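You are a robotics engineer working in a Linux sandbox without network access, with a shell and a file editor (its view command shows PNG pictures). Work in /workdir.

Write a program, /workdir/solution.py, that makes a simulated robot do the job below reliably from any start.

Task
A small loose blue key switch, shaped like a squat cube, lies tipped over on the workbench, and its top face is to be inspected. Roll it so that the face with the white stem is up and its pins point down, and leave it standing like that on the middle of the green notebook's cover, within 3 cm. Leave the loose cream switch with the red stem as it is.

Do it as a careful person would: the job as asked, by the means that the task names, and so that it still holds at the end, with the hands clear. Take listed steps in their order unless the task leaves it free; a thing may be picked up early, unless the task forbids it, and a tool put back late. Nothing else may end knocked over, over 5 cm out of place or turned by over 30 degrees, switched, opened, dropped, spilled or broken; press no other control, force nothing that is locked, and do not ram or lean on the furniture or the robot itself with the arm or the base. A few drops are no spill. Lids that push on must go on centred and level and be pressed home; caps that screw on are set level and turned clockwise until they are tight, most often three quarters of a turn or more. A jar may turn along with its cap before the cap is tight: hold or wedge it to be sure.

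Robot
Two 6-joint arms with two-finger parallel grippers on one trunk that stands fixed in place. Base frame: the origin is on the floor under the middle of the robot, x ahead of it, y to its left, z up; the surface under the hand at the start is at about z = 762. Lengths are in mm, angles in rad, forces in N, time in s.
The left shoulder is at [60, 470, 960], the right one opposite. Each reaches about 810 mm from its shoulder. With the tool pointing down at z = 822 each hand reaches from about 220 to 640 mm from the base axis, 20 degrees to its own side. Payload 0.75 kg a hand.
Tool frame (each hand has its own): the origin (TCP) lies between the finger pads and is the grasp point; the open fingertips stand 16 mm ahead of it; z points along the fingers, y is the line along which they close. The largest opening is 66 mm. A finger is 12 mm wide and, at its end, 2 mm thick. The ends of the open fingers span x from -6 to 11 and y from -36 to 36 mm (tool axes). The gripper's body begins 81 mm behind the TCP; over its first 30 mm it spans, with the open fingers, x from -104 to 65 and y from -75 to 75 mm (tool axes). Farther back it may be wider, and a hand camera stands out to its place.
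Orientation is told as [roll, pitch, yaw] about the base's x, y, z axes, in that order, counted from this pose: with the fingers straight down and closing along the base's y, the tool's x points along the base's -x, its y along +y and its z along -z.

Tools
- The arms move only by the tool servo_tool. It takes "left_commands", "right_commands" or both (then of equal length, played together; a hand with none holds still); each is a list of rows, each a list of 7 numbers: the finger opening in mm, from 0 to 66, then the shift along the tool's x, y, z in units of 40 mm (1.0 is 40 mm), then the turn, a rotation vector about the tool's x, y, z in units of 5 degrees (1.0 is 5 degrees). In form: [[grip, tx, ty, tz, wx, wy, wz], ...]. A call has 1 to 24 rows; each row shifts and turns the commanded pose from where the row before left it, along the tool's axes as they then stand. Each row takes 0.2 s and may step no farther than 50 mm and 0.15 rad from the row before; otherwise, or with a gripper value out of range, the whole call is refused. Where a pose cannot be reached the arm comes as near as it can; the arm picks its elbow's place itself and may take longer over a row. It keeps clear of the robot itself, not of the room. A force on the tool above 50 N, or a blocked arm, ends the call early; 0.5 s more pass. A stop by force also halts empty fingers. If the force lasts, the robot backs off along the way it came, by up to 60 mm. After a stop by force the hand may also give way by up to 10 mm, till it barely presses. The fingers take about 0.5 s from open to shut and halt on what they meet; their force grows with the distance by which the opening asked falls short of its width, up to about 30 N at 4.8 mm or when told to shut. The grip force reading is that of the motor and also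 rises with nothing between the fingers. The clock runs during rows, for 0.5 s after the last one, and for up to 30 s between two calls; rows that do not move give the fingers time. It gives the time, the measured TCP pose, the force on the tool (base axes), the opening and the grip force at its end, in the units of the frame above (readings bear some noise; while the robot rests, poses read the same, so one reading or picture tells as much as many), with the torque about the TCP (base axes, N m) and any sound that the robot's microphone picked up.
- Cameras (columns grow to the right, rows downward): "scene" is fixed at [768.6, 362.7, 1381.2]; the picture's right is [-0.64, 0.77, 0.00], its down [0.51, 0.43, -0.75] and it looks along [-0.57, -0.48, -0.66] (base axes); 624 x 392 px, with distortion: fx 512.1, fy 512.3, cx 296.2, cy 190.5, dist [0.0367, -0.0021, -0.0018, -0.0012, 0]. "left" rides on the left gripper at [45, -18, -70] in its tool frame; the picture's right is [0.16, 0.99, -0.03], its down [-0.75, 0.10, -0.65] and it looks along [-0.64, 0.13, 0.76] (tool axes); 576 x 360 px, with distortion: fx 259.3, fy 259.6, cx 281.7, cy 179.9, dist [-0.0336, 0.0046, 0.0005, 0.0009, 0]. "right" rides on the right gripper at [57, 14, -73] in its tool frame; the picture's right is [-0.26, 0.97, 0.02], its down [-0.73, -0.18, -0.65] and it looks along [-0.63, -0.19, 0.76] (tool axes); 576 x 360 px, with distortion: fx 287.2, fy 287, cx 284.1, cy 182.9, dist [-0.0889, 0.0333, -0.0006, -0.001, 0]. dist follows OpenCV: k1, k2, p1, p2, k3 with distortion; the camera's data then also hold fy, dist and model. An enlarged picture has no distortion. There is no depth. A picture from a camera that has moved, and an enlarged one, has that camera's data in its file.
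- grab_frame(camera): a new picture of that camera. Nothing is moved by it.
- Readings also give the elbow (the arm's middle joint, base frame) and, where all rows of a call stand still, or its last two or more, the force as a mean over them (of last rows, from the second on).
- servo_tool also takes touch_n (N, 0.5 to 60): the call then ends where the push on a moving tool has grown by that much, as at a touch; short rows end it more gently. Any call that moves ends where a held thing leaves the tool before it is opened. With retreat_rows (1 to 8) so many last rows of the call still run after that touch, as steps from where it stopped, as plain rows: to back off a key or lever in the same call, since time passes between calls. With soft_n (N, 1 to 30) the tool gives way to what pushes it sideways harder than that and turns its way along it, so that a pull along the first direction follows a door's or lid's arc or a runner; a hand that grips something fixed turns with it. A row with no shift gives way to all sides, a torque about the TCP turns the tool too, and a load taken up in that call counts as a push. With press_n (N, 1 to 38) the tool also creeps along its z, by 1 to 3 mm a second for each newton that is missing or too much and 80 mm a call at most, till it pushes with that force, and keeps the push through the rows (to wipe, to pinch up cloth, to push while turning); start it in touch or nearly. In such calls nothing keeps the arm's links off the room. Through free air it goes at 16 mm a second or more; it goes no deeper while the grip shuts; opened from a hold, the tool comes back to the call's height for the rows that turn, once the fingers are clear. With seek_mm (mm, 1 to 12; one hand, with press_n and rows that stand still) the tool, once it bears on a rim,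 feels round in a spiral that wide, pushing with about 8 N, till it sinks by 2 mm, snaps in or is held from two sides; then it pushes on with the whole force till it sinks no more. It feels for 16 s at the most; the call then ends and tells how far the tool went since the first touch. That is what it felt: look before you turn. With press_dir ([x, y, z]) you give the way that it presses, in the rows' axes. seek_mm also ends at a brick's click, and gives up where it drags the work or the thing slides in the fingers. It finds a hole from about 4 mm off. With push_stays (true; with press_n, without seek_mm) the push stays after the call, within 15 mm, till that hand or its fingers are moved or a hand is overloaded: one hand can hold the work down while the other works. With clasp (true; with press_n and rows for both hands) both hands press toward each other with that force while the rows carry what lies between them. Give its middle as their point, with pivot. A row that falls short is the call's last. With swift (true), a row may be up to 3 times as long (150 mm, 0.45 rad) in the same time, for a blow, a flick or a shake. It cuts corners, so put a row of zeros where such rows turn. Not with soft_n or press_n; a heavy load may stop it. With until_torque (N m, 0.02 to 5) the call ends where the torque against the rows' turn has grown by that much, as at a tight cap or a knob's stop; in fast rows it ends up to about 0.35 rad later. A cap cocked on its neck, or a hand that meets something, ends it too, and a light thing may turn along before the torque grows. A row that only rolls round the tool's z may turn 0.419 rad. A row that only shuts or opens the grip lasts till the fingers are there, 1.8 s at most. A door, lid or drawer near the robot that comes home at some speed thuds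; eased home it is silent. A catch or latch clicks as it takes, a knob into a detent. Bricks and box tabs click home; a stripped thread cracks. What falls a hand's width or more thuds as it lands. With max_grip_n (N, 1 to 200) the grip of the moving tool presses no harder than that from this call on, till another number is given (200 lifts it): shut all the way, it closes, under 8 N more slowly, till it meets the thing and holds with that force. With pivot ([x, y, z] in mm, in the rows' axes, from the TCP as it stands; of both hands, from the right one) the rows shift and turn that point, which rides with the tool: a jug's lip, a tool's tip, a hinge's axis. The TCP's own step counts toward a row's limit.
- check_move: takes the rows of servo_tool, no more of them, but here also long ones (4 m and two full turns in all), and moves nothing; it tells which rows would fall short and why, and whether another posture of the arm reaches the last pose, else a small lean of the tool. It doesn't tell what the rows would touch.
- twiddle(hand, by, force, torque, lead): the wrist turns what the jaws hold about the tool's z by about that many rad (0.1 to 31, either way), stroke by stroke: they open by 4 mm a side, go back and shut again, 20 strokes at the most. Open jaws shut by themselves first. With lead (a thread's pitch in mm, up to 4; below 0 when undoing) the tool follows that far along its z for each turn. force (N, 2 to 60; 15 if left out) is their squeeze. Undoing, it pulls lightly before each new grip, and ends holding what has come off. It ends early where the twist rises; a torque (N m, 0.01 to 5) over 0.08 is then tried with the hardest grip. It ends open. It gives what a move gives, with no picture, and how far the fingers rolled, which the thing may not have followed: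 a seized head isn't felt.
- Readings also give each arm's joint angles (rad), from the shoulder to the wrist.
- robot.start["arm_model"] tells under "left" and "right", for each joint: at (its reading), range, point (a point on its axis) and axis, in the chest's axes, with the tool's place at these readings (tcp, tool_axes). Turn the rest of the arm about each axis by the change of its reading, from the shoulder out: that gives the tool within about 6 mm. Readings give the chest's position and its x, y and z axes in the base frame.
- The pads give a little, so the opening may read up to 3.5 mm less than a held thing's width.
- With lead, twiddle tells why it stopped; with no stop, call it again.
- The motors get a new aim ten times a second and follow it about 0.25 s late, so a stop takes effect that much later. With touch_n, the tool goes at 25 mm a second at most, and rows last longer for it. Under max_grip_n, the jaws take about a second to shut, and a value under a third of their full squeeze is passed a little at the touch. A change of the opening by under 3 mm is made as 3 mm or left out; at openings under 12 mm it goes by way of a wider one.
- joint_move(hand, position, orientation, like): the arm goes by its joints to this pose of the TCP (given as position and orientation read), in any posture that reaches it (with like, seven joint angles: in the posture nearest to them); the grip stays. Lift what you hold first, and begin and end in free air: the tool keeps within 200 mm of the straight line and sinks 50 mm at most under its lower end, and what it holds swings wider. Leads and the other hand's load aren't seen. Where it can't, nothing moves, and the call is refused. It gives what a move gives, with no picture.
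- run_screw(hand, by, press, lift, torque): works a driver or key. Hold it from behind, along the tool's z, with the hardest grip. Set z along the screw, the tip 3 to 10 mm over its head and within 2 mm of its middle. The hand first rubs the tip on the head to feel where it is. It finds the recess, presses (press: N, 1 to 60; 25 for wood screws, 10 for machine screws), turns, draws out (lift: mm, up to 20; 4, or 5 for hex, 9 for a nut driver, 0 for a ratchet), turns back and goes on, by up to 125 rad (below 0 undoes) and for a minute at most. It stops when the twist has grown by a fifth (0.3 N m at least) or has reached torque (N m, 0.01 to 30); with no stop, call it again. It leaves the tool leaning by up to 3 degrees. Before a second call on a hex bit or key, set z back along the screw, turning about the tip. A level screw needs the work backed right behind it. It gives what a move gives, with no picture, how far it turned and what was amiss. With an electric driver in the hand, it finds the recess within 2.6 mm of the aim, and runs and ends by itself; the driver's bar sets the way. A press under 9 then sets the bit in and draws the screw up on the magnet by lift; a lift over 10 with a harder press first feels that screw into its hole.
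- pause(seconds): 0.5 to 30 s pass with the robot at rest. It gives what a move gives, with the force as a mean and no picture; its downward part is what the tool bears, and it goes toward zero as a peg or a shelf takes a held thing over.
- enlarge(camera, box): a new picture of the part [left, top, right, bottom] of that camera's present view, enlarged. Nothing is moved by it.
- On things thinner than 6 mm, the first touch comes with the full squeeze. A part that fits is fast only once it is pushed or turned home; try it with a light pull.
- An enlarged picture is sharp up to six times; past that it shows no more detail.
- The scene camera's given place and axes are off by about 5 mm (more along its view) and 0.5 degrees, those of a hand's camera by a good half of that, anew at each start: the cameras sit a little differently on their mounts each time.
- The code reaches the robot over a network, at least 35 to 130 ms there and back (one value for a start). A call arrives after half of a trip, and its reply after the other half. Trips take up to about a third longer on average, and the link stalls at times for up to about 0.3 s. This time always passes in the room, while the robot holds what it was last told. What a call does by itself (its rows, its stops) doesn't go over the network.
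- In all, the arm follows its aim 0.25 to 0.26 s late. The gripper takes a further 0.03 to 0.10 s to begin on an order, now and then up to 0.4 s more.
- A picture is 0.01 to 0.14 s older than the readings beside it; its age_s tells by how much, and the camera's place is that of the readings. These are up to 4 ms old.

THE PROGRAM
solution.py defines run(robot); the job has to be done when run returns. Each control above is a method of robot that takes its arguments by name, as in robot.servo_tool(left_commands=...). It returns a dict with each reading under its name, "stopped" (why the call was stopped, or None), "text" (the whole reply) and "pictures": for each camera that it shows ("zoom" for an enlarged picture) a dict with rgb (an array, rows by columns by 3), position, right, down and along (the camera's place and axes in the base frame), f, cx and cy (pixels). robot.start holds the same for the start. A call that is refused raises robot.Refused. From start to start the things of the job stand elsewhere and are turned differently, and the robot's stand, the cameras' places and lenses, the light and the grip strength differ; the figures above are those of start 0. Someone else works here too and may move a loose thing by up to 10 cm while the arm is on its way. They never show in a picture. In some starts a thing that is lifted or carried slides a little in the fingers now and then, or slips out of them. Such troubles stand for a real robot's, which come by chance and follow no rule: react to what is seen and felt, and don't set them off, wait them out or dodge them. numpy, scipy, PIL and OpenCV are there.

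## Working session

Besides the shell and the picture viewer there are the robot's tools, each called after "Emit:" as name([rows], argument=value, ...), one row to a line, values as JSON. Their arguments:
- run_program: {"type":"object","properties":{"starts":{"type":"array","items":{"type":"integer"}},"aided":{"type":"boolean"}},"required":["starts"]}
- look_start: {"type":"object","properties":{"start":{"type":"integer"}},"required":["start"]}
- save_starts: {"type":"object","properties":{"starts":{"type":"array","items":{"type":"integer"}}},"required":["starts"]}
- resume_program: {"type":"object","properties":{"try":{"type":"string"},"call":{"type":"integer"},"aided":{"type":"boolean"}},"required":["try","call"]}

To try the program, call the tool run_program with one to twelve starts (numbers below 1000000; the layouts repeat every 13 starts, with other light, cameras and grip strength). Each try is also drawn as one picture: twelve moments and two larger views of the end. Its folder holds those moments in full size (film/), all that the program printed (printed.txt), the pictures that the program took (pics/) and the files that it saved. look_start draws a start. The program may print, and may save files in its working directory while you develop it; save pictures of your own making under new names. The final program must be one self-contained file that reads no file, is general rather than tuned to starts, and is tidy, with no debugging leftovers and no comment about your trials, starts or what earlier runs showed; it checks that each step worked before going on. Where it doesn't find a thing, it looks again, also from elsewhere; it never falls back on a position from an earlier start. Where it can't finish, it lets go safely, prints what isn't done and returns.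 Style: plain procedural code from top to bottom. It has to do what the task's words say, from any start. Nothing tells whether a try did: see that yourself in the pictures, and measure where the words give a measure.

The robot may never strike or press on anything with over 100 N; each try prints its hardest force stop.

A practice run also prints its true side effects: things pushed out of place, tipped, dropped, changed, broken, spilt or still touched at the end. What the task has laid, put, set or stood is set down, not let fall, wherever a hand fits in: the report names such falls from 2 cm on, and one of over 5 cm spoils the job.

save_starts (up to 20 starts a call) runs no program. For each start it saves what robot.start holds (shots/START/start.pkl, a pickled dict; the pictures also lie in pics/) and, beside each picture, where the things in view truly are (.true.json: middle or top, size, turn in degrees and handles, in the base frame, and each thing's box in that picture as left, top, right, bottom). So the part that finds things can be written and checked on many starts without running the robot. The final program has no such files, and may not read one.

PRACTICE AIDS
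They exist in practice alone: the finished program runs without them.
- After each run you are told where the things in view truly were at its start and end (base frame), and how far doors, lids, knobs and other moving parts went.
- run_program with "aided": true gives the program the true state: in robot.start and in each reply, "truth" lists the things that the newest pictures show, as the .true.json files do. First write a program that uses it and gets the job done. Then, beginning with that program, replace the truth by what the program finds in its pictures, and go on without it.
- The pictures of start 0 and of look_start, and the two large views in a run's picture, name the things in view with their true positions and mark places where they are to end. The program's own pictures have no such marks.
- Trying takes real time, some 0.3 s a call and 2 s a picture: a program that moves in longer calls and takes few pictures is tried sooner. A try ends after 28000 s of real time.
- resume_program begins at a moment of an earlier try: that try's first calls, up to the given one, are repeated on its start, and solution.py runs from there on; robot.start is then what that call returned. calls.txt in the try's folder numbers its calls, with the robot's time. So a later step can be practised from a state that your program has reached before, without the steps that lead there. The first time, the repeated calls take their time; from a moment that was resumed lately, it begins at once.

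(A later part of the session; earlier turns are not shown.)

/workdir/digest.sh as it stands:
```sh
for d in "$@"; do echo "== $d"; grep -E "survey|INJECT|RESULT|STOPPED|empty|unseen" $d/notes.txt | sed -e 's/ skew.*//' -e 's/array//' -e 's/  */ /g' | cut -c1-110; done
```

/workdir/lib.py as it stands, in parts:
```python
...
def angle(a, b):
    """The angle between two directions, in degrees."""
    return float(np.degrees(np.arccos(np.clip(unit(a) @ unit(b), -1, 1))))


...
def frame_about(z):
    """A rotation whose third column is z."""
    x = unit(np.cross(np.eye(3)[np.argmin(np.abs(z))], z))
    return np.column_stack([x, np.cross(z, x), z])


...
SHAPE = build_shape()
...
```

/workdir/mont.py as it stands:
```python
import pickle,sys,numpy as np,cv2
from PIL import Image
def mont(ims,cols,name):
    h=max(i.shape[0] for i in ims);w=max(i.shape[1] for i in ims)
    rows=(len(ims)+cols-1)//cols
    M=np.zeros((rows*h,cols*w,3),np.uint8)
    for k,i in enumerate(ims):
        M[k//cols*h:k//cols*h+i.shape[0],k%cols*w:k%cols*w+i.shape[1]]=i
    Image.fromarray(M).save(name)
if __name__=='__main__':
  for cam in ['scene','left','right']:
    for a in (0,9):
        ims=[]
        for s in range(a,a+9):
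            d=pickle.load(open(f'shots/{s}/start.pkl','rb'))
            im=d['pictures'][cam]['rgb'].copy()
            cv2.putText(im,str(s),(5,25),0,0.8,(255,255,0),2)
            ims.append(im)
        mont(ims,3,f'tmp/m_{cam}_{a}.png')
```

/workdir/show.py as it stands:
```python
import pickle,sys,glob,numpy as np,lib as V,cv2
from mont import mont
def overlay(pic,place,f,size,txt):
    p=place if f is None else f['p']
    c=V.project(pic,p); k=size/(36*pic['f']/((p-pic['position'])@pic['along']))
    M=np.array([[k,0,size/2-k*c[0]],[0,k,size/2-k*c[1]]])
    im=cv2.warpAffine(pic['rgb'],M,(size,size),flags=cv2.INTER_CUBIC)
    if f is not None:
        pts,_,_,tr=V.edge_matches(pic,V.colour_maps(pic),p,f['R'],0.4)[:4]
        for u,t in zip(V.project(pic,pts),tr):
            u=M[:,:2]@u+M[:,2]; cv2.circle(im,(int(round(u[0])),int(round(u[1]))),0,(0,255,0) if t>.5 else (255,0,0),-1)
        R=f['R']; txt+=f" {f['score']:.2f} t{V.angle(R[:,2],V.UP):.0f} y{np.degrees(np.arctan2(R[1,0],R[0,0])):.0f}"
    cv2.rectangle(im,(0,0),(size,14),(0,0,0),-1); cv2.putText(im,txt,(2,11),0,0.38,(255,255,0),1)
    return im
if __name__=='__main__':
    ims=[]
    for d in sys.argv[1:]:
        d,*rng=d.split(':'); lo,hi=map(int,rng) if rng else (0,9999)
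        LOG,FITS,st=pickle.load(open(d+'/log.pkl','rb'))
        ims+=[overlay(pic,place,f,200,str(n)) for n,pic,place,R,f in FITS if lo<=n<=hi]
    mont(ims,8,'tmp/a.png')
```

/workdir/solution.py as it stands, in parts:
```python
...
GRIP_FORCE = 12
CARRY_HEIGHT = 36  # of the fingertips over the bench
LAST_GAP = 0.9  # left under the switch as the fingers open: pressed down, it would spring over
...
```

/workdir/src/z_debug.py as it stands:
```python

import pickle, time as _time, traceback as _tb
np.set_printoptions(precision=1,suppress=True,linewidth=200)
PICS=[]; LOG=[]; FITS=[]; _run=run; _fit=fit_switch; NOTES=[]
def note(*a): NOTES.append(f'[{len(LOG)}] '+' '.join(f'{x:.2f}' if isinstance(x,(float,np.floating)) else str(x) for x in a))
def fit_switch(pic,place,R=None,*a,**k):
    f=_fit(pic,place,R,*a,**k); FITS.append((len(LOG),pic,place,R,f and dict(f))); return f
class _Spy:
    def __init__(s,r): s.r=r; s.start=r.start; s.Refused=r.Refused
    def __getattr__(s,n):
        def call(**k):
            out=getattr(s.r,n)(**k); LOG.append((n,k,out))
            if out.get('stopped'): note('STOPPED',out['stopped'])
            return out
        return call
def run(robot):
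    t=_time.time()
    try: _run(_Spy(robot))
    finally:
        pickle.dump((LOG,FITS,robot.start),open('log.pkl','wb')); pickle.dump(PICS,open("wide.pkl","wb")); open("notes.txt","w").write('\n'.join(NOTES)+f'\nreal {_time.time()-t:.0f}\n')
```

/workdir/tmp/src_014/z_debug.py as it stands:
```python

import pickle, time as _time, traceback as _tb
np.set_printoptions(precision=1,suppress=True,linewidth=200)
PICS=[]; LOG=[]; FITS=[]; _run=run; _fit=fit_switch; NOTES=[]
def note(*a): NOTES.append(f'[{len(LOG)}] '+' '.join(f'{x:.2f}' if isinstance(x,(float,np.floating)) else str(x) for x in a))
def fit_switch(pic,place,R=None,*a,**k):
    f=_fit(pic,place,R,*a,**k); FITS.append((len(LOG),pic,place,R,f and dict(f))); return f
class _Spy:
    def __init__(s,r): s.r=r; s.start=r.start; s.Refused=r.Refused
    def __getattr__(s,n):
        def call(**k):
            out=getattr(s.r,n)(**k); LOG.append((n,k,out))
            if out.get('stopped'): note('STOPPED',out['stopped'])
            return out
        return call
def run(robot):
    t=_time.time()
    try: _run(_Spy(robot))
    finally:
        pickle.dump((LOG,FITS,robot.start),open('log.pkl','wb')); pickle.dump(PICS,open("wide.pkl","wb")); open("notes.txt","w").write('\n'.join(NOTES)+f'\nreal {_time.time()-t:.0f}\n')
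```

Emit:
run_program(starts=[205,301,302,305,310,311], aided=true)

```text
start 205: the program ran to its end; ended at 116 s after 87 calls; force stops 0; side effects: none; picture: runs/015_start205/film.png
truly, at the start (base frame, mm): spare low key switch middle [275.0, -140.0, 758.0], turned 25.0 degrees; notebook middle [308.0, -380.0, 759.0], turned 173.0 degrees; key stem middle [277.0, -143.0, 763.0], slid to -0.0 (shut 0.0, open 3.0); alcohol bottle cap middle [319.0, -604.0, 871.0], turned -9.0 degrees; alcohol bottle middle [319.0, -604.0, 814.0], turned -9.0 degrees; spare key switch middle [393.0, 204.0, 760.0], turned -34.0 degrees; black test lead middle [570.0, -398.0, 760.0]; red test lead middle [569.0, -529.0, 760.0]; row four number one low key switch middle [559.0, 40.0, 768.0], turned 57.0 degrees; row four number two low key switch middle [569.0, 55.0, 768.0], turned 57.0 degrees; row three number one key switch middle [580.0, 38.0, 766.0], turned 57.0 degrees; row four number three low key switch middle [579.0, 71.0, 768.0], turned 57.0 degrees; row two number one key switch middle [593.0, 23.0, 766.0], turned 57.0 degrees; row three number two key switch middle [595.0, 61.0, 766.0], turned 57.0 degrees; row four number four low key switch middle [589.0, 86.0, 768.0], turned 57.0 degrees; row one number one key switch middle [605.0, 10.0, 766.0], turned 57.0 degrees
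truly, at the end (base frame, mm): spare low key switch middle [304.0, -379.0, 771.0], turned -52.0 degrees; notebook middle [308.0, -380.0, 759.0], turned 173.0 degrees; alcohol bottle cap middle [319.0, -604.0, 871.0], turned -9.0 degrees; alcohol bottle middle [319.0, -604.0, 814.0], turned -9.0 degrees; key stem middle [303.0, -379.0, 777.0], slid to -0.0 (shut 0.0, open 3.0); spare key switch middle [393.0, 204.0, 760.0], turned -34.0 degrees; red test lead middle [569.0, -529.0, 760.0]; black test lead middle [570.0, -398.0, 760.0]; test lead plug middle [680.0, -491.0, 794.0], turned -94.0 degrees; test lead plug middle [682.0, -461.0, 794.0], turned -94.0 degrees
truly, parts that move: key stem slides from 0 (shut) to 3 (open) mm: -0 at the start, -0 to -0 on the way, -0 at the end; multimeter dial turns from 0 (shut) to 120 (open) degrees: 0 at the start, 0 to 0 on the way, 0 at the end
The blue switch stands, stem up, on the middle of the notebook's cover.

start 301: the program ran to its end; ended at 119 s after 86 calls; force stops 0; side effects: none; picture: runs/015_start301/film.png
truly, at the start (base frame, mm): spare low key switch middle [301.0, -164.0, 763.0], turned 167.0 degrees; notebook middle [422.0, -328.0, 764.0], turned -19.0 degrees; key stem middle [302.0, -161.0, 768.0], slid to -0.0 (shut 0.0, open 3.0); alcohol bottle cap middle [423.0, -564.0, 876.0], turned 9.0 degrees; alcohol bottle middle [423.0, -564.0, 819.0], turned 9.0 degrees; spare key switch middle [449.0, 141.0, 765.0], turned -47.0 degrees; row four number one low key switch middle [634.0, -37.0, 773.0], turned 81.0 degrees; row four number two low key switch middle [637.0, -19.0, 773.0], turned 81.0 degrees; row four number three low key switch middle [639.0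, -1.0, 773.0], turned 81.0 degrees; row four number four low key switch middle [642.0, 17.0, 773.0], turned 81.0 degrees; row three number one key switch middle [653.0, -31.0, 772.0], turned 81.0 degrees; row four number five low key switch middle [645.0, 35.0, 773.0], turned 81.0 degrees; row three number two key switch middle [658.0, -4.0, 772.0], turned 81.0 degrees; row four number six low key switch middle [648.0, 53.0, 773.0], turned 81.0 degrees; row three number three key switch middle [660.0, 14.0, 772.0], turned 81.0 degrees; row four number seven low key switch middle [651.0, 72.0, 773.0], turned 81.0 degrees
truly, at the end (base frame, mm): spare low key switch middle [424.0, -330.0, 776.0], turned 99.0 degrees; notebook middle [422.0, -328.0, 764.0], turned -19.0 degrees; alcohol bottle cap middle [423.0, -564.0, 876.0], turned 9.0 degrees; alcohol bottle middle [423.0, -564.0, 819.0], turned 9.0 degrees; key stem middle [424.0, -330.0, 782.0], slid to -0.0 (shut 0.0, open 3.0); red test lead middle [619.0, -617.0, 765.0]; black test lead middle [650.0, -481.0, 765.0]; spare key switch middle [449.0, 141.0, 765.0], turned -47.0 degrees
truly, parts that move: key stem slides from 0 (shut) to 3 (open) mm: -0 at the start, -0 to -0 on the way, -0 at the end
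The blue switch stands, stem up, on the middle of the notebook's cover.

start 302: the program ran to its end; ended at 345 s after 335 calls; force stops 0; side effects: none; picture: runs/015_start302/film.png
truly, at the start (base frame, mm): spare low key switch middle [376.0, 219.0, 757.0], turned -16.0 degrees; notebook middle [396.0, -26.0, 759.0], turned 62.0 degrees; key stem middle [376.0, 219.0, 764.0], slid to -0.0 (shut 0.0, open 3.0); key stem middle [421.0, 185.0, 768.0], slid to -0.0 (shut 0.0, open 4.0); spare key switch middle [421.0, 185.0, 760.0], turned -97.0 degrees; alcohol bottle cap middle [511.0, 422.0, 871.0], turned -125.0 degrees; alcohol bottle middle [511.0, 422.0, 814.0], turned -125.0 degrees; row four number one low key switch middle [616.0, 7.0, 768.0], turned 83.0 degrees; row four number two low key switch middle [618.0, 26.0, 768.0], turned 83.0 degrees; row four number three low key switch middle [620.0, 44.0, 768.0], turned 83.0 degrees; row three number one key switch middle [635.0, 14.0, 766.0], turned 83.0 degrees; row four number four low key switch middle [622.0, 62.0, 768.0], turned 83.0 degrees; row three number two key switch middle [638.0, 42.0, 766.0], turned 83.0 degrees; row four number five low key switch middle [624.0, 80.0, 768.0], turned 83.0 degrees; row two number one key switch middle [653.0, 7.0, 766.0], turned 83.0 degrees; row three number three key switch middle [640.0, 60.0, 766.0], turned 83.0 degrees
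truly, at the end (base frame, mm): spare low key switch middle [403.0, -45.0, 771.0], turned 45.0 degrees; notebook middle [399.0, -48.0, 759.0], turned 64.0 degrees; alcohol bottle cap middle [511.0, 422.0, 871.0], turned -125.0 degrees; alcohol bottle middle [511.0, 422.0, 814.0], turned -125.0 degrees; spare key switch middle [421.0, 185.0, 760.0], turned -97.0 degrees; black test lead middle [661.0, -392.0, 760.0]
truly, parts that move: key stem slides from 0 (shut) to 3 (open) mm: -0 at the start, -0 to -0 on the way, -0 at the end; key stem slides from 0 (shut) to 4 (open) mm: -0 at the start, -0 to -0 on the way, -0 at the end; row four number two key stem slides from 0 (shut) to 3 (open) mm: -0 at the start, -0 to -0 on the way, -0 at the end; row four number three key stem slides from 0 (shut) to 3 (open) mm: -0 at the start, -0 to -0 on the way, -0 at the end
The blue switch stands, stem up, on the middle of the notebook's cover.

start 305: the program ran to its end; ended at 380 s after 194 calls; force stops 0; side effects: spare low was lifted, not slid; picture: runs/015_start305/film.png
truly, at the start (base frame, mm): spare low key switch middle [457.0, -152.0, 764.0], turned 70.0 degrees; notebook middle [401.0, -441.0, 765.0], turned -32.0 degrees; key stem middle [460.0, -153.0, 769.0], slid to -0.0 (shut 0.0, open 3.0); spare key switch middle [466.0, 147.0, 766.0], turned -141.0 degrees; alcohol bottle cap middle [424.0, -686.0, 877.0], turned -162.0 degrees; row four number one low key switch middle [604.0, 10.0, 774.0], turned 48.0 degrees; alcohol bottle middle [424.0, -686.0, 820.0], turned -162.0 degrees; row four number two low key switch middle [616.0, 24.0, 774.0], turned 48.0 degrees; row three number one key switch middle [624.0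, 5.0, 772.0], turned 48.0 degrees; row four number three low key switch middle [629.0, 37.0, 774.0], turned 48.0 degrees; row two number one key switch middle [635.0, -11.0, 772.0], turned 48.0 degrees; row three number two key switch middle [642.0, 25.0, 772.0], turned 48.0 degrees; row one number one key switch middle [645.0, -27.0, 773.0], turned 48.0 degrees; row four number four low key switch middle [641.0, 51.0, 774.0], turned 48.0 degrees; row two number two key switch middle [650.0, 6.0, 772.0], turned 48.0 degrees; row one number two key switch middle [657.0, -13.0, 773.0], turned 48.0 degrees
truly, at the end (base frame, mm): spare low key switch middle [415.0, -312.0, 767.0], turned -67.0 degrees; notebook middle [401.0, -441.0, 765.0], turned -32.0 degrees; alcohol bottle cap middle [424.0, -686.0, 877.0], turned -162.0 degrees; key stem middle [417.0, -317.0, 764.0], slid to -0.0 (shut 0.0, open 3.0); alcohol bottle middle [424.0, -686.0, 820.0], turned -162.0 degrees; spare key switch middle [466.0, 147.0, 766.0], turned -141.0 degrees; red test lead middle [647.0, -560.0, 766.0]
truly, parts that move: key stem slides from 0 (shut) to 3 (open) mm: -0 at the start, -0 to -0 on the way, -0 at the end; multimeter dial turns from 0 (shut) to 120 (open) degrees: 0 at the start, 0 to 0 on the way, 0 at the end
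Not done: the blue switch does not stand on the middle of the notebook's cover.

start 310: the program ran to its end; ended at 654 s after 476 calls; force stops 0; side effects: none; picture: runs/015_start310/film.png
truly, at the start (base frame, mm): spare low key switch middle [394.0, -27.0, 759.0], turned 31.0 degrees; notebook middle [456.0, -298.0, 760.0], turned 21.0 degrees; alcohol bottle cap middle [404.0, -552.0, 872.0], turned 136.0 degrees; alcohol bottle middle [404.0, -552.0, 815.0], turned 136.0 degrees; key stem middle [396.0, -29.0, 765.0], slid to -0.0 (shut 0.0, open 3.0); black test lead middle [651.0, -385.0, 761.0]; spare key switch middle [483.0, 191.0, 761.0], turned -48.0 degrees; red test lead middle [685.0, -530.0, 761.0]; row four number one low key switch middle [623.0, 73.0, 769.0], turned 32.0 degrees; row three number one key switch middle [641.0, 63.0, 768.0], turned 32.0 degrees; row four number two low key switch middle [639.0, 83.0, 769.0], turned 32.0 degrees
truly, at the end (base frame, mm): spare low key switch middle [477.0, -308.0, 772.0], turned 103.0 degrees; notebook middle [476.0, -307.0, 760.0], turned 17.0 degrees; alcohol bottle cap middle [404.0, -552.0, 872.0], turned 136.0 degrees; alcohol bottle middle [404.0, -552.0, 815.0], turned 136.0 degrees; key stem middle [477.0, -308.0, 778.0], slid to -0.0 (shut 0.0, open 3.0); spare key switch middle [483.0, 191.0, 761.0], turned -48.0 degrees; black test lead middle [652.0, -388.0, 761.0]
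truly, parts that move: key stem slides from 0 (shut) to 3 (open) mm: -0 at the start, -0 to -0 on the way, -0 at the end; multimeter dial turns from 0 (shut) to 120 (open) degrees: 0 at the start, 0 to 0 on the way, 0 at the end
The blue switch stands, stem up, on the middle of the notebook's cover.

start 311: the program ran to its end; ended at 289 s after 194 calls; force stops 0; side effects: none; picture: runs/015_start311/film.png
truly, at the start (base frame, mm): spare low key switch middle [301.0, 138.0, 767.0], turned -16.0 degrees; notebook middle [374.0, -109.0, 768.0], turned 88.0 degrees; key stem middle [394.0, 173.0, 778.0], slid to -0.0 (shut 0.0, open 4.0); spare key switch middle [394.0, 173.0, 769.0], turned -34.0 degrees; key stem middle [300.0, 135.0, 773.0], slid to -0.0 (shut 0.0, open 3.0); row four number five low key switch middle [603.0, 94.0, 777.0], turned 48.0 degrees; row four number six low key switch middle [615.0, 108.0, 777.0], turned 48.0 degrees; row four number seven low key switch middle [627.0, 121.0, 777.0], turned 48.0 degrees; row three number four key switch middle [617.0, 82.0, 776.0], turned 48.0 degrees; row two number one key switch middle [584.0, 18.0, 776.0], turned 48.0 degrees; row three number five key switch middle [629.0, 95.0, 776.0], turned 48.0 degrees; row four number eight low key switch middle [640.0, 135.0, 777.0], turned 48.0 degrees; row three number six key switch middle [641.0, 109.0, 776.0], turned 48.0 degrees; keyboard middle [642.0, 96.0, 777.0], turned 48.0 degrees; soldering iron middle [661.0, 120.0, 791.0], turned -80.0 degrees; row four number nine low key switch middle [652.0, 148.0, 777.0], turned 48.0 degrees
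truly, at the end (base frame, mm): spare low key switch middle [373.0, -107.0, 780.0], turned 108.0 degrees; notebook middle [374.0, -109.0, 768.0], turned 88.0 degrees; alcohol bottle cap middle [532.0, -441.0, 880.0], turned -97.0 degrees; alcohol bottle middle [532.0, -441.0, 823.0], turned -97.0 degrees; key stem middle [394.0, 173.0, 778.0], slid to -0.0 (shut 0.0, open 4.0); spare key switch middle [394.0, 173.0, 769.0], turned -34.0 degrees; key stem middle [373.0, -107.0, 786.0], slid to -0.0 (shut 0.0, open 3.0); red test lead middle [655.0, -551.0, 769.0]
truly, parts that move: key stem slides from 0 (shut) to 4 (open) mm: -0 at the start, -0 to -0 on the way, -0 at the end; key stem slides from 0 (shut) to 3 (open) mm: -0 at the start, -0 to -0 on the way, -0 at the end; row four number one key stem slides from 0 (shut) to 3 (open) mm: -0 at the start, -0 to -0 on the way, -0 at the end
The blue switch stands, stem up, on the middle of the notebook's cover.
```

```bash
cd /workdir && sed -i 's/survey|RESULT/survey|INJECT|RESULT/' digest.sh && sh digest.sh runs/015_start*
```

```text
== runs/015_start205
[5] survey scene [ 276.7 -144.7 767.1] tilt 26.87 score 0.70 cover [ 305.2 -378.8 775. ] 0.93 1.00
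[39] STOPPED stopped in row 1 (right hand): the force on the tool changed by as much as was asked; the command
[39] INJECT STOPPED [ 307.5 -359.2 796.7]
[39] empty 0.00
[45] survey scene [ 307.2 -306.8 777.6] tilt 26.33 score 0.75 cover [ 309.3 -372. 772.6] 0.92 1.00
[82] RESULT middle (3, ([-1.1, 1.5, -0.1]))
[87] survey scene [ 304.6 -370.8 775.7] tilt 2.42 score 0.74 cover [ 306. -371. 770.] 0.93 1.00
== runs/015_start301
[6] survey scene [ 297.7 -158.1 767.1] tilt 26.81 score 0.65 cover [ 422. -323. 775.] 0.94 1.00
[31] STOPPED stopped in row 1 (right hand): the force on the tool changed by as much as was asked; the command
[31] INJECT STOPPED [ 428.5 -330.5 794.3]
[31] empty 0.00
[37] survey scene [ 400. -296.9 779.5] tilt 25.34 score 0.74 cover [ 426. -332.7 772. ] 0.92 1.00
[81] RESULT middle (3, ([-1.5, -0.2, 0.9]))
[86] survey scene [ 425.2 -330.7 774.9] tilt 5.28 score 0.68 cover [ 426.7 -330.7 769.9] 0.92 1.00
== runs/015_start302
[4] survey scene [365. 222.9 767.3] tilt 2.01 score 0.57 cover [389.3 -19.3 775. ] 0.98 1.00
[28] STOPPED stopped in row 1 (left hand): the force on the tool changed by as much as was asked; the commande
[28] INJECT STOPPED [394.8 48.7 788.5]
[28] empty 0.00
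[80] survey left [369.3 94.1 753.4] tilt 140.37 score 0.72 cover [404.7 -24.7 769.1] 0.98 1.00
[185] survey left [382.1 88. 760.9] tilt 144.10 score 0.75 cover [399.5 -32. 763.1] 0.98 2.00
[230] RESULT middle (87, ([ 6.5, -2.9, 12.6]))
[235] survey scene [399.3 -58.3 763.1] tilt 78.06 score 0.61 cover [401. -54. 755.8] 0.97 2.00
[288] RESULT middle (27, ([ 0.3, -6.1, -0.8]))
[293] survey scene [396.2 -46.8 775.9] tilt 25.76 score 0.66 cover [400. -42.7 770.8] 0.96 1.00
[330] RESULT middle (3, ([ 0.9, 0.6, -0.1]))
[335] survey scene [403.1 -44.6 773.4] tilt 3.16 score 0.70 cover [402. -43. 768.2] 0.96 1.00
== runs/015_start305
[4] survey scene [ 458.8 -152.1 767. ] tilt 26.67 score 0.71 cover [ 408. -435. 775.] 0.96 1.00
[32] STOPPED stopped in row 1 (right hand): the force on the tool changed by as much as was asked; the command
[32] INJECT STOPPED [ 421.8 -348.8 799.9]
[32] empty 0.00
[38] survey scene [ 413.8 -309.3 769.2] tilt 114.90 score 0.72 cover [ 404.7 -434.7 774.1] 0.96 1.00
[53] survey scene [ 419.9 -309.1 771.5] tilt 115.09 score 0.73 cover [ 411.3 -433.3 776.3] 0.95 1.00
[68] survey scene [ 423.3 -308.4 769.4] tilt 114.87 score 0.72 cover [ 414.7 -432.7 774.2] 0.95 1.00
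[83] survey scene [ 419.9 -308.8 771. ] tilt 115.33 score 0.72 cover [ 411.3 -433.3 775.8] 0.95 1.00
[95] survey scene [ 419.8 -308.8 771. ] tilt 115.15 score 0.73 cover [ 411.3 -433.3 775.8] 0.95 1.00
[110] survey scene [ 420. -309.7 771.9] tilt 115.32 score 0.72 cover [ 412. -434. 776.7] 0.95 0.00
[122] survey scene [ 419.9 -309.8 771.9] tilt 115.17 score 0.73 cover [ 412. -434. 776.7] 0.95 0.00
[137] survey scene [ 419.8 -309.5 771.6] tilt 115.31 score 0.73 cover [ 412. -434. 776.4] 0.95 0.00
[152] survey scene [ 423.6 -307.4 766.2] tilt 114.98 score 0.73 cover [ 414.7 -432.7 771. ] 0.95 1.00
[164] survey scene [ 423.3 -307.5 766.2] tilt 115.19 score 0.73 cover [ 414.7 -432.7 771. ] 0.95 1.00
[179] survey scene [ 420.1 -309. 771.5] tilt 115.33 score 0.72 cover [ 412. -433. 776.3] 0.95 1.00
[194] survey scene [ 420.1 -310.2 771.9] tilt 115.04 score 0.73 cover [ 412. -434. 776.7] 0.95 0.00
== runs/015_start310
[4] survey scene [401.1 -32.4 767. ] tilt 26.84 score 0.67 cover [ 468. -299. 775.] 0.93 1.00
[29] STOPPED stopped in row 1 (right hand): the force on the tool changed by as much as was asked; the command
[29] INJECT STOPPED [ 446.1 -228.3 793.5]
[29] empty 0.00
[35] survey scene [ 437.9 -173.6 764.4] tilt 175.24 score 0.60 cover [ 462. -297. 768.9] 0.95 1.00
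[52] survey scene [ 436.4 -169.8 765.3] tilt 174.08 score 0.61 cover [ 460. -294. 769.6] 0.95 0.00
[96] RESULT middle (174, ([-6.6, 0.6, -1.2]))
[101] survey scene [ 454.2 -300.4 763.9] tilt 178.16 score 0.71 cover [ 463. -302. 755.6] 0.95 1.00
[139] RESULT middle (115, ([ 1.4, -4.2, -0.3]))
[144] survey scene [ 463.9 -308.2 775. ] tilt 113.46 score 0.78 cover [ 463.3 -309.3 766.7] 0.94 1.00
[184] survey scene [ 482.4 -303.7 773.6] tilt 114.00 score 0.81 cover [ 482. -304. 765.4] 0.95 0.00
[235] RESULT middle (178, ([20.3, -2.1, 2.7]))
[240] survey scene [ 499.3 -305. 771.5] tilt 175.52 score 0.73 cover [ 484. -304. 763.] 0.95 0.00
[258] survey scene [ 498. -305.7 774.4] tilt 175.75 score 0.73 cover [ 482. -304. 765.8] 0.95 0.00
[298] RESULT middle (142, ([ -6.7, -13.8, -1.2]))
[303] survey scene [ 476.9 -314.4 776.6] tilt 141.95 score 0.74 cover [ 484. -302. 768.6] 0.94 0.00
[360] RESULT middle (81, ([ 0.6, -1.4, 1.3]))
[365] survey scene [ 477.3 -304.8 773.7] tilt 79.83 score 0.70 cover [ 476. -308. 766.7] 0.94 0.00
[377] survey scene [ 477.2 -304.9 773.7] tilt 79.90 score 0.70 cover [ 476. -308. 766.7] 0.95 0.00
[426] RESULT middle (27, ([-0.3, -2.9, -0.7]))
[431] survey scene [ 480.8 -314.6 774.6] tilt 25.59 score 0.70 cover [ 482. -310. 767.] 0.94 0.00
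[471] RESULT middle (3, ([-1.6, -0.7, 3.2]))
[476] survey scene [ 477.1 -308.4 771. ] tilt 4.02 score 0.71 cover [ 480. -307. 765.9] 0.94 1.00
== runs/015_start311
[4] survey scene [297.1 132.7 767. ] tilt 26.22 score 0.70 cover [ 375. -112. 775.] 0.97 3.00
[35] STOPPED stopped in row 1 (right hand): the force on the tool changed by as much as was asked; the command
[35] INJECT STOPPED [325.6 24.6 778.7]
[35] empty 0.00
[41] survey scene [299. 64.5 771.9] tilt 110.96 score 0.67 cover [ 378. -103. 776.7] 0.97 2.00
[56] survey scene [297.5 67.1 772.6] tilt 107.35 score 0.68 cover [ 376. -100. 777.1] 0.97 2.00
[71] survey scene [297.3 66.7 772.2] tilt 111.38 score 0.68 cover [ 376. -100.7 777. ] 0.97 2.00
[94] survey scene [296.8 66.2 773. ] tilt 107.41 score 0.68 cover [ 375.5 -101.2 777.6] 0.97 3.00
[109] survey scene [297.3 67.1 773. ] tilt 108.90 score 0.68 cover [ 375.6 -100. 777.5] 0.97 2.00
[147] RESULT middle (27, ([-3.4, 4.9, -0.3]))
[153] survey scene [ 369.9 -106.3 779.9] tilt 26.35 score 0.77 cover [ 376. -112. 774.9] 0.95 4.00
[189] RESULT middle (3, ([ 0.3, -2. , -0.5]))
[194] survey scene [ 371.2 -102.6 780.4] tilt 5.30 score 0.72 cover [ 376. -100. 775.5] 0.95 2.00
```

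```bash
cd /workdir && export OMP_NUM_THREADS=1 && grep -rl "not slid" runs 2>/dev/null | head; python3 - <<'E'
import pickle,glob,numpy as np
for d in sorted(glob.glob('runs/015_start*')):
    LOG,FITS,st=pickle.load(open(d+'/log.pkl','rb'))
    rows=[]
    for i,(n,k,o) in enumerate([(0,0,st)]+LOG):
        T=o.get('truth') or []
        T=T.get('things',T) if isinstance(T,dict) else T
        for t in T:
            if isinstance(t,dict) and t.get('name')=='spare low key switch': rows.append((i,t['centre'],t['tilt'],t['foot_top_z']))
    z=[r[1][2] for r in rows]
    print(d[9:],'start z',z[0],'max rise',round(max(z)-z[0],1),'at',rows[int(np.argmax(z))], 'rest tilts',sorted(set(round(r[2]) for r in rows if sum(q[1:]==r[1:] for q in rows)>3)))
    if '305' in d:
        print([o['stopped'] for _,_,o in LOG if o.get('stopped')])
        last=None
        for r in rows:
            if r[1:]!=last: print('   ',r)
            last=r[1:]
E
```

```text
start205 start z 758.0 max rise 36.0 at (36, [301.0, -312.0, 794.0], 11, [787.0, 801.0]) rest tilts [3, 4, 27]
start301 start z 763.0 max rise 33.0 at (25, [304.0, -158.0, 796.0], 27, [787.0, 804.0]) rest tilts [3, 7, 27]
start302 start z 757.0 max rise 36.0 at (315, [401.0, -41.0, 793.0], 6, [787.0, 799.0]) rest tilts [3, 6, 27, 81, 82, 143]
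start305 start z 764.0 max rise 34.0 at (26, [465.0, -152.0, 798.0], 26, [790.0, 806.0]) rest tilts [27, 116]
["stopped in row 1 (right hand): the force on the tool changed by as much as was asked; the commanded pose now lies on the row's line, as far along as the tool got"]
    (0, [457.0, -152.0, 764.0], 27, [755.0, 772.0])
    (24, [457.0, -150.0, 764.0], 26, [755.0, 772.0])
    (26, [465.0, -152.0, 798.0], 26, [790.0, 806.0])
    (29, [430.0, -306.0, 797.0], 13, [789.0, 804.0])
    (30, [415.0, -312.0, 767.0], 116, [758.0, 776.0])
start310 start z 759.0 max rise 41.0 at (282, [485.0, -299.0, 800.0], 115, [790.0, 811.0]) rest tilts [3, 7, 21, 27, 58, 82, 116, 123, 124, 143, 180]
start311 start z 767.0 max rise 34.0 at (128, [282.0, 47.0, 801.0], 116, [792.0, 810.0]) rest tilts [3, 6, 27, 53, 116]
```

```bash
cd /workdir && export OMP_NUM_THREADS=1 && awk -F'[][]' '$2>=38 && $2<=68' runs/015_start305/notes.txt | sed -e 's/  */ /g' | cut -c1-130; python3 - <<'E'
import lib as V,numpy as np
from scipy.spatial import ConvexHull
P=V.SHAPE['corners']; H=ConvexHull(P)
seen=[]
for e in H.equations:
    if any(e[:3]@s>0.99999 for s in seen): continue
    seen.append(e[:3]); on=P[np.abs(P@e[:3]+e[3])<1e-3]; F=V.frame_about(e[:3])[:,:2]
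    h=ConvexHull(on@F); com=np.array([0,0,1.6])
    m=-(h.equations[:,:2]@(com@F)+h.equations[:,2]).max()
    if m>-0.4: print((-e[:3]).round(3).tolist(),'tilt',round(V.angle(-e[:3],V.UP),1),'margin',round(m,2),'com h',round(-(com@e[:3]+e[3]),2))
E
python3 show.py runs/015_start305:38:52 runs/015_start310:35:50 runs/015_start310:365:376 runs/015_start302:80:95
```

```text
[38] survey scene [ 413.8 -309.3 769.2] tilt 114.90 score 0.72 cover [ 404.7 -434.7 774.1] 0.96 1.00
[38] plan right cost 479.43 pitch/lean [30. 0.1] to [0. 0. 0.]
[42] near [ 420.8 -312.5 767.2] tilt 114.77 yaw -72.01 score 0.82 skew [-3.1 -1.2 -0. ]
[42] plan right cost 488.52 pitch/lean [-29.9 -3.5] to [0. 0. 0.]
[45] near [ 421.4 -308. 773. ] tilt 138.63 yaw -86.19 score 0.60 skew [-3.1 -1.2 -0. ]
[45] plan right cost 734.98 pitch/lean [-29.3 -11.6] to [0. 0. 0.]
[45] align [ 2.9 -2.3 -1.1] bench 763.29 cover [ 410.8 -433.7 776.3]
[47] take 30 miss [-0.5 -4.7 37. ] skew [-3.1 -1.2] p [ 425.5 -302.8 766.8]
[53] survey scene [ 419.9 -309.1 771.5] tilt 115.09 score 0.73 cover [ 411.3 -433.3 776.3] 0.95 1.00
[53] plan right cost 486.85 pitch/lean [-30. -0.4] to [0. 0. 0.]
[58] near [ 422.2 -308.4 772.2] tilt 135.89 yaw -80.90 score 0.70 skew [-3.1 -1.2 -0. ]
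[58] plan right cost 730.30 pitch/lean [-29.5 -10. ] to [0. 0. 0.]
[60] near [ 424.8 -307.3 770.8] tilt 133.13 yaw 79.80 score 0.59 skew [-3.1 -1.2 -0. ]
[60] plan right cost 758.90 pitch/lean [28.3 18.6] to [0. 0. 0.]
[60] align [ 2.8 0.2 -2.8] bench 761.23 cover [ 414.8 -432.4 774.2]
[68] survey scene [ 423.3 -308.4 769.4] tilt 114.87 score 0.72 cover [ 414.7 -432.7 774.2] 0.95 1.00
[68] plan right cost 509.27 pitch/lean [30. 0.3] to [0. 0. 0.]
[-0.275, -0.695, 0.665] tilt 48.3 margin 0.05 com h 9.06
[0.0, 0.988, 0.157] tilt 81.0 margin 2.24 com h 7.24
[-0.0, -0.988, 0.157] tilt 81.0 margin 2.24 com h 7.24
[0.996, -0.0, 0.092] tilt 84.7 margin 1.76 com h 7.37
[-0.996, 0.0, 0.092] tilt 84.7 margin 1.76 com h 7.37
[0.892, 0.0, -0.452] tilt 116.8 margin 1.96 com h 7.41
[0.0, 0.0, -1.0] tilt 180.0 margin 2.15 com h 6.54
[-0.0, 0.589, -0.808] tilt 143.9 margin 2.11 com h 6.55
[0.0, 0.84, -0.542] tilt 122.8 margin -0.38 com h 7.17
[0.0, 0.442, 0.897] tilt 26.2 margin 1.59 com h 6.4
[-0.892, 0.0, -0.452] tilt 116.8 margin 1.96 com h 7.41
[-0.0, -0.84, -0.542] tilt 122.8 margin -0.38 com h 7.17
[-0.0, 0.104, 0.995] tilt 6.0 margin 0.39 com h 6.56
[0.0, -0.705, -0.71] tilt 135.2 margin 1.9 com h 6.92
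```

View /workdir/tmp/a.png

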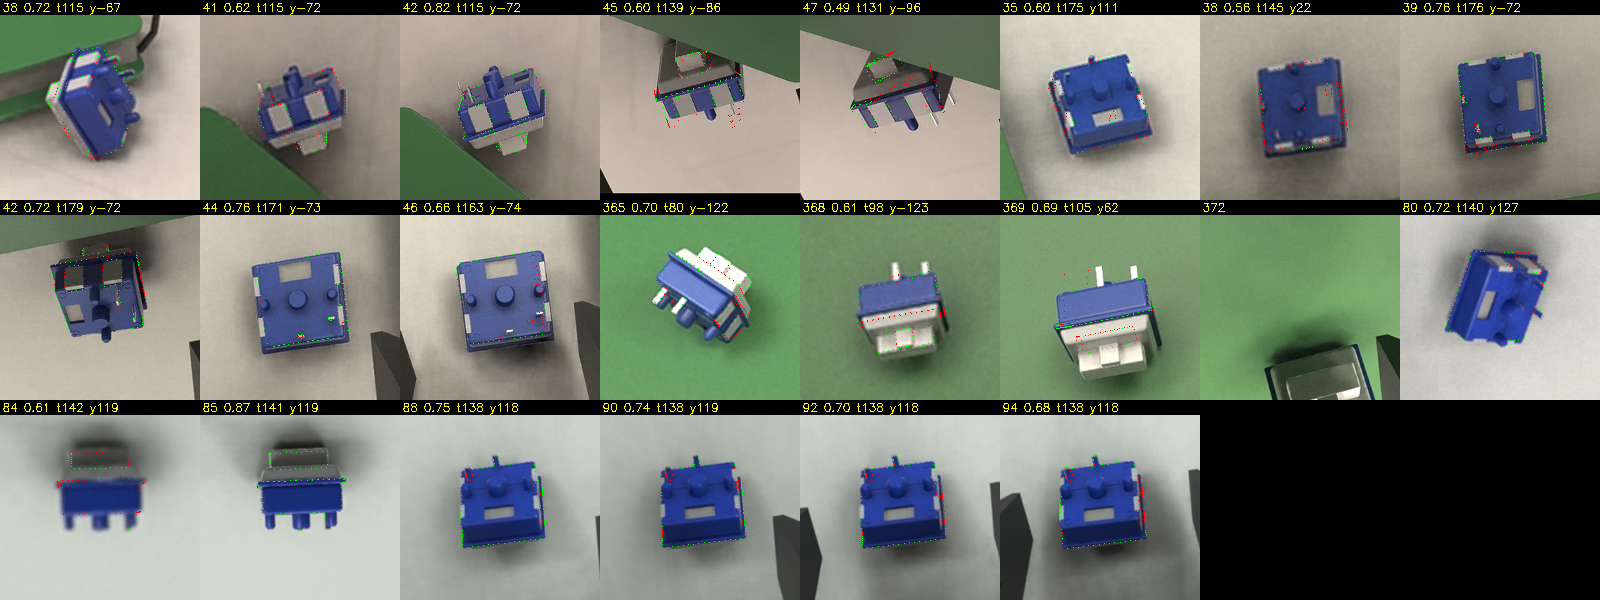

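```bash
cd /workdir && awk -F'[][]' '$2>=80 && $2<=230' runs/015_start302/notes.txt | sed -e 's/  */ /g' -e 's/array//' -e 's/ skew \[[^]]*\]//' | cut -c1-105; echo; awk -F'[][]' '$2>=144 && $2<=184' runs/015_start310/notes.txt | sed -e 's/  */ /g' -e 's/array//' -e 's/ skew \[[^]]*\]//' | cut -c1-105
```

```text
[80] survey left [369.3 94.1 753.4] tilt 140.37 score 0.72 cover [404.7 -24.7 769.1] 0.98 1.00
[80] plan right cost 818.72 pitch/lean [-29.9 3.2] to [0. 0. 0.]
[85] near [384. 101. 757.9] tilt 141.22 yaw 118.94 score 0.87
[85] plan right cost 840.28 pitch/lean [29.9 -3.3] to [0. 0. 0.]
[88] near [380.1 99.3 758.4] tilt 137.65 yaw 118.38 score 0.75
[88] plan right cost 785.02 pitch/lean [30. -2.6] to [0. 0. 0.]
[88] align [11.6 4.5 2.1] bench 750.08 cover [401.4 -28.4 763.1]
[90] take 30 miss [-6.8 3.4 33.7] p [380.2 99.2 757.8]
[92] take 14 miss [-3.1 -1. 14.1] p [380.9 99.4 758.1]
[94] take 6 miss [-1.2 -1.3 5.2] p [381.2 99.6 758.3]
[97] take 0 miss [-2. 1. 2.2] p [380.9 99.4 757.3]
[100] take 0 miss [-5.2 -0.1 4.9] p [380.8 100. 753.7]
[103] take 0 miss [-5.6 3.5 3.2] p [383.4 99.9 754. ]
[106] take 0 miss [-4.8 4.1 1.2] p [382.9 99.9 755.6]
[109] take 0 miss [-4.7 2.1 4.2] p [381.5 99.9 754.9]
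[112] take 0 miss [-5. 1.6 3.7] p [382.3 100. 753.7]
[115] take 0 miss [-4.1 2.9 0.7] p [383.3 99.5 756.5]
[185] survey left [382.1 88. 760.9] tilt 144.10 score 0.75 cover [399.5 -32. 763.1] 0.98 2.00
[185] plan left cost 750.99 pitch/lean [29.9 -4.9] to [0. 0. 0.]
[189] near [360. 103. 748.4] tilt 137.86 yaw 126.55 score 0.77
[189] plan left cost 816.42 pitch/lean [30. -0.5] to [0. 0. 0.]
[191] near [362.7 105.6 751. ] tilt 137.30 yaw 127.32 score 0.76
[191] plan left cost 809.23 pitch/lean [30. -0.6] to [0. 0. 0.]
[191] align [-19.4 17.6 -10. ] bench 742.82 cover [395.5 -36.5 755.8]
[193] take 30 miss [-4.2 -5.3 34.5] p [363.2 105.6 751. ]
[195] take 14 miss [-2.4 -3.1 16. ] p [364.2 105.7 751. ]
[197] take 6 miss [ 1.1 -0.7 7.8] p [364.8 106.5 750.7]
[200] take 0 miss [-0.6 -0.3 1.5] p [365.2 106.8 751.3]
[203] take 0 miss [-0.4 -1.1 1.2] p [365.1 106.7 751.5]
[205] held [-2.2 2.3 2.6] up [-8.9 -7.4] w 14.30 score 0.57 view 172.74
[207] held [-3.2 2.9 4.7] up [ -9. -13.5] w 14.30 score 0.58 view 166.78
[208] cover (([ 1.5, -0.5, 0. ]), 0.92, 1.0)
[208] carry [395.5 -36.5 755.8] pitch/lean [-29.7 3.7]
[210] held [-2. 2. 3.4] up [ -5.3 -62. ] w 14.30 score 0.65 view 139.41
[211] cover (([ 5.4, -12.9, 0. ]), 0.8, 2.0)
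[211] carry [400.9 -49.3 755.8] pitch/lean [-29.7 -3.6]
[213] held [-0.1 1.5 -0.6] up [ 2.2 -61.7] w 14.30 score 0.63 view 137.09
[214] cover (([0., 0., 0.]), 0.8, 2.0)
[215] trace [ 1.3 7.1 16.1] [ 2.3 -2. ] sd [60.3 41.2 11.7 25.2 9.8 0.8] 39.33
[217] held [ 7.3 0. -15.1] up [ -2.2 -57. ] w 14.30 score 0.63 view 120.43
[218] trace [ 2.3 5.4 16. ] [ 2.3 -2.1] sd [60.3 42.4 10.8 25. 9.8 0.8] 38.63
[220] held [ 0.1 1.3 -0.9] up [ 0.2 -61.5] w 14.30 score 0.62 view 135.54
[221] lower 10.50 [ 2.8 -2.9 14.6] -3.40
[222] lower 9.00 [ 2.8 -2.7 14.2] 8.00
[223] lower 7.50 [ 2.3 -2.7 14.1] 8.60
[225] lower 2.10 [0.5 0.2 1.7] -5.40
[226] lower 0.90 [2. 1.9 0.3] 4.80
[227] release [2.2 2. 0.5] up [ 3.4 -61.2]
[230] RESULT middle (87, ([ 6.5, -2.9, 12.6]))

[144] survey scene [ 463.9 -308.2 775. ] tilt 113.46 score 0.78 cover [ 463.3 -309.3 766.7] 0.94 1.00
[144] plan right cost 528.38 pitch/lean [-29.8 -6.6] to [0. 0. 0.]
[148] near [ 465.2 -308.5 776.9] tilt 137.42 yaw -9.11 score 0.76
[148] plan right cost 776.21 pitch/lean [29.8 5.7] to [0. 0. 0.]
[151] near [ 460.2 -307.3 773.8] tilt 115.25 yaw 177.47 score 0.86
[151] plan right cost 480.37 pitch/lean [30. 1.5] to [0. 0. 0.]
[151] align [-2.4 1.3 1.1] bench 752.43 cover [ 459.6 -308.5 765.4]
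[153] take 30 miss [ 4.7 -0.2 33. ] p [ 460.9 -307.1 772.7]
[155] take 14 miss [ 3.9 -0.1 15.2] p [ 461. -307. 773.4]
[157] take 6 miss [ 3.6 -1. 7. ] p [ 461.1 -306.7 773.4]
[160] take 0 miss [3.8 0.4 3.4] p [ 464.2 -305.6 773.4]
[163] take 0 miss [3.9 0.6 3.4] p [ 467.3 -304.6 773.6]
[166] take 0 miss [3.3 0.2 3.2] p [ 471.2 -304.3 773.2]
[169] take 0 miss [3.4 0.3 3.3] p [ 474.9 -304.2 773.5]
[172] take 0 miss [ 2.2 -0.4 3.3] p [ 477.4 -303.5 772.8]
[175] take 0 miss [1.9 0.9 2.7] p [ 480.9 -303.2 773.1]
[178] take 0 miss [2.5 0.4 3. ] p [ 483.3 -303.1 772.9]
[184] survey scene [ 482.4 -303.7 773.6] tilt 114.00 score 0.81 cover [ 482. -304. 765.4] 0.95 0.00
[184] plan right cost 522.39 pitch/lean [30. 0.3] to [0. 0. 0.]
```

```bash
cd /workdir && cat src/[a-g]_*.py src/z_debug.py | sed 's/^CARRY_HEIGHT = 36/CARRY_HEIGHT = 50/' > solution.py && grep -n "^CARRY" solution.py
```

```text
889:CARRY_HEIGHT = 50  # of the fingertips over the bench
```

Emit:
run_program(starts=[10,2], aided=true)

```text
start 10: the program ran to its end; ended at 64 s after 46 calls; force stops 0; side effects: none; picture: runs/016_start10/film.png
truly, at the start (base frame, mm): spare low key switch middle [275.0, -140.0, 758.0], turned 25.0 degrees; notebook middle [308.0, -380.0, 759.0], turned 173.0 degrees; alcohol bottle cap middle [319.0, -604.0, 871.0], turned -9.0 degrees; alcohol bottle middle [319.0, -604.0, 814.0], turned -9.0 degrees; key stem middle [277.0, -142.0, 763.0], slid to -0.0 (shut 0.0, open 3.0); row four number one low key switch middle [559.0, 40.0, 768.0], turned 57.0 degrees; spare key switch middle [393.0, 204.0, 760.0], turned -34.0 degrees; row four number two low key switch middle [569.0, 55.0, 768.0], turned 57.0 degrees; row three number one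 key switch middle [580.0, 38.0, 766.0], turned 57.0 degrees; row four number three low key switch middle [579.0, 71.0, 768.0], turned 57.0 degrees; row two number one key switch middle [593.0, 23.0, 766.0], turned 57.0 degrees; row three number two key switch middle [595.0, 61.0, 766.0], turned 57.0 degrees; row four number four low key switch middle [589.0, 86.0, 768.0], turned 57.0 degrees; row one number one key switch middle [605.0, 10.0, 766.0], turned 57.0 degrees; row two number two key switch middle [605.0, 43.0, 766.0], turned 57.0 degrees; row three number three key switch middle [605.0, 76.0, 766.0], turned 57.0 degrees
truly, at the end (base frame, mm): spare low key switch middle [303.0, -377.0, 771.0], turned 87.0 degrees; notebook middle [308.0, -380.0, 759.0], turned 173.0 degrees; alcohol bottle cap middle [319.0, -604.0, 871.0], turned -9.0 degrees; alcohol bottle middle [319.0, -604.0, 814.0], turned -9.0 degrees; key stem middle [303.0, -378.0, 777.0], slid to -0.0 (shut 0.0, open 3.0); spare key switch middle [393.0, 204.0, 760.0], turned -34.0 degrees; red test lead middle [575.0, -531.0, 760.0]; black test lead middle [570.0, -398.0, 760.0]; flux brush middle [589.0, -675.0, 761.0], turned -32.0 degrees
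truly, parts that move: key stem slides from 0 (shut) to 3 (open) mm: -0 at the start, -0 to -0 on the way, -0 at the end; multimeter dial turns from 0 (shut) to 120 (open) degrees: 0 at the start, 0 to 0 on the way, 0 at the end
The blue switch stands, stem up, on the middle of the notebook's cover.

start 2: the program ran to its end; ended at 67 s after 50 calls; force stops 0; side effects: none; picture: runs/016_start2/film.png
truly, at the start (base frame, mm): spare low key switch middle [301.0, -164.0, 763.0], turned 167.0 degrees; notebook middle [422.0, -328.0, 764.0], turned -19.0 degrees; key stem middle [302.0, -161.0, 768.0], slid to -0.0 (shut 0.0, open 3.0); spare key switch middle [449.0, 141.0, 765.0], turned -47.0 degrees; alcohol bottle cap middle [423.0, -564.0, 876.0], turned 9.0 degrees; alcohol bottle middle [423.0, -564.0, 819.0], turned 9.0 degrees; row four number one low key switch middle [634.0, -37.0, 773.0], turned 81.0 degrees; row four number two low key switch middle [637.0, -19.0, 773.0], turned 81.0 degrees; row four number three low key switch middle [639.0, -1.0, 773.0], turned 81.0 degrees; row four number four low key switch middle [642.0, 17.0, 773.0], turned 81.0 degrees; row four number five low key switch middle [645.0, 35.0, 773.0], turned 81.0 degrees; row three number one key switch middle [653.0, -31.0, 772.0], turned 81.0 degrees; row four number six low key switch middle [648.0, 53.0, 773.0], turned 81.0 degrees; row three number two key switch middle [658.0, -4.0, 772.0], turned 81.0 degrees; row three number three key switch middle [660.0, 14.0, 772.0], turned 81.0 degrees; row four number seven low key switch middle [651.0, 72.0, 773.0], turned 81.0 degrees
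truly, at the end (base frame, mm): spare low key switch middle [425.0, -329.0, 776.0], turned -87.0 degrees; notebook middle [422.0, -328.0, 764.0], turned -19.0 degrees; alcohol bottle cap middle [423.0, -564.0, 876.0], turned 9.0 degrees; alcohol bottle middle [423.0, -564.0, 819.0], turned 9.0 degrees; key stem middle [425.0, -329.0, 782.0], slid to -0.0 (shut 0.0, open 3.0); spare key switch middle [449.0, 141.0, 765.0], turned -47.0 degrees; red test lead middle [619.0, -617.0, 765.0]; black test lead middle [650.0, -481.0, 765.0]
truly, parts that move: key stem slides from 0 (shut) to 3 (open) mm: -0 at the start, -0 to -0 on the way, -0 at the end
The blue switch stands, stem up, on the middle of the notebook's cover.
```

```bash
cd /workdir && cat > rise.py <<'E'
import pickle,glob,sys,numpy as np
for d in sys.argv[1:]:
    LOG,FITS,st=pickle.load(open(d+'/log.pkl','rb'))
    rows=[]
    for i,(n,k,o) in enumerate([(0,0,st)]+LOG):
        T=o.get('truth') or []
        T=T.get('things',T) if isinstance(T,dict) else T
        for t in T:
            if t.get('name')=='spare low key switch' and (not rows or rows[-1][1]!=t['centre']): rows.append((i,t['centre'],t['tilt'],t['foot_top_z']))
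    z=[r[1][2] for r in rows]
    print(d[9:],'max rise',max(z)-z[0],'over end',max(z)-z[-1],'foot:',' '.join(f'{r[0]}:{r[3][0]-rows[0][3][0]:.0f}' for r in rows)[:230])
E
python3 rise.py runs/016_*
```

```text
start10 max rise 53.0 over end 40.0 foot: 0:0 23:47 26:55 30:27 33:21 34:21 35:19 36:17 37:16 39:16
start2 max rise 51.0 over end 38.0 foot: 0:0 23:0 25:49 27:50 28:48 29:48 33:25 36:21 38:18 39:18 40:16 41:16 43:15
```

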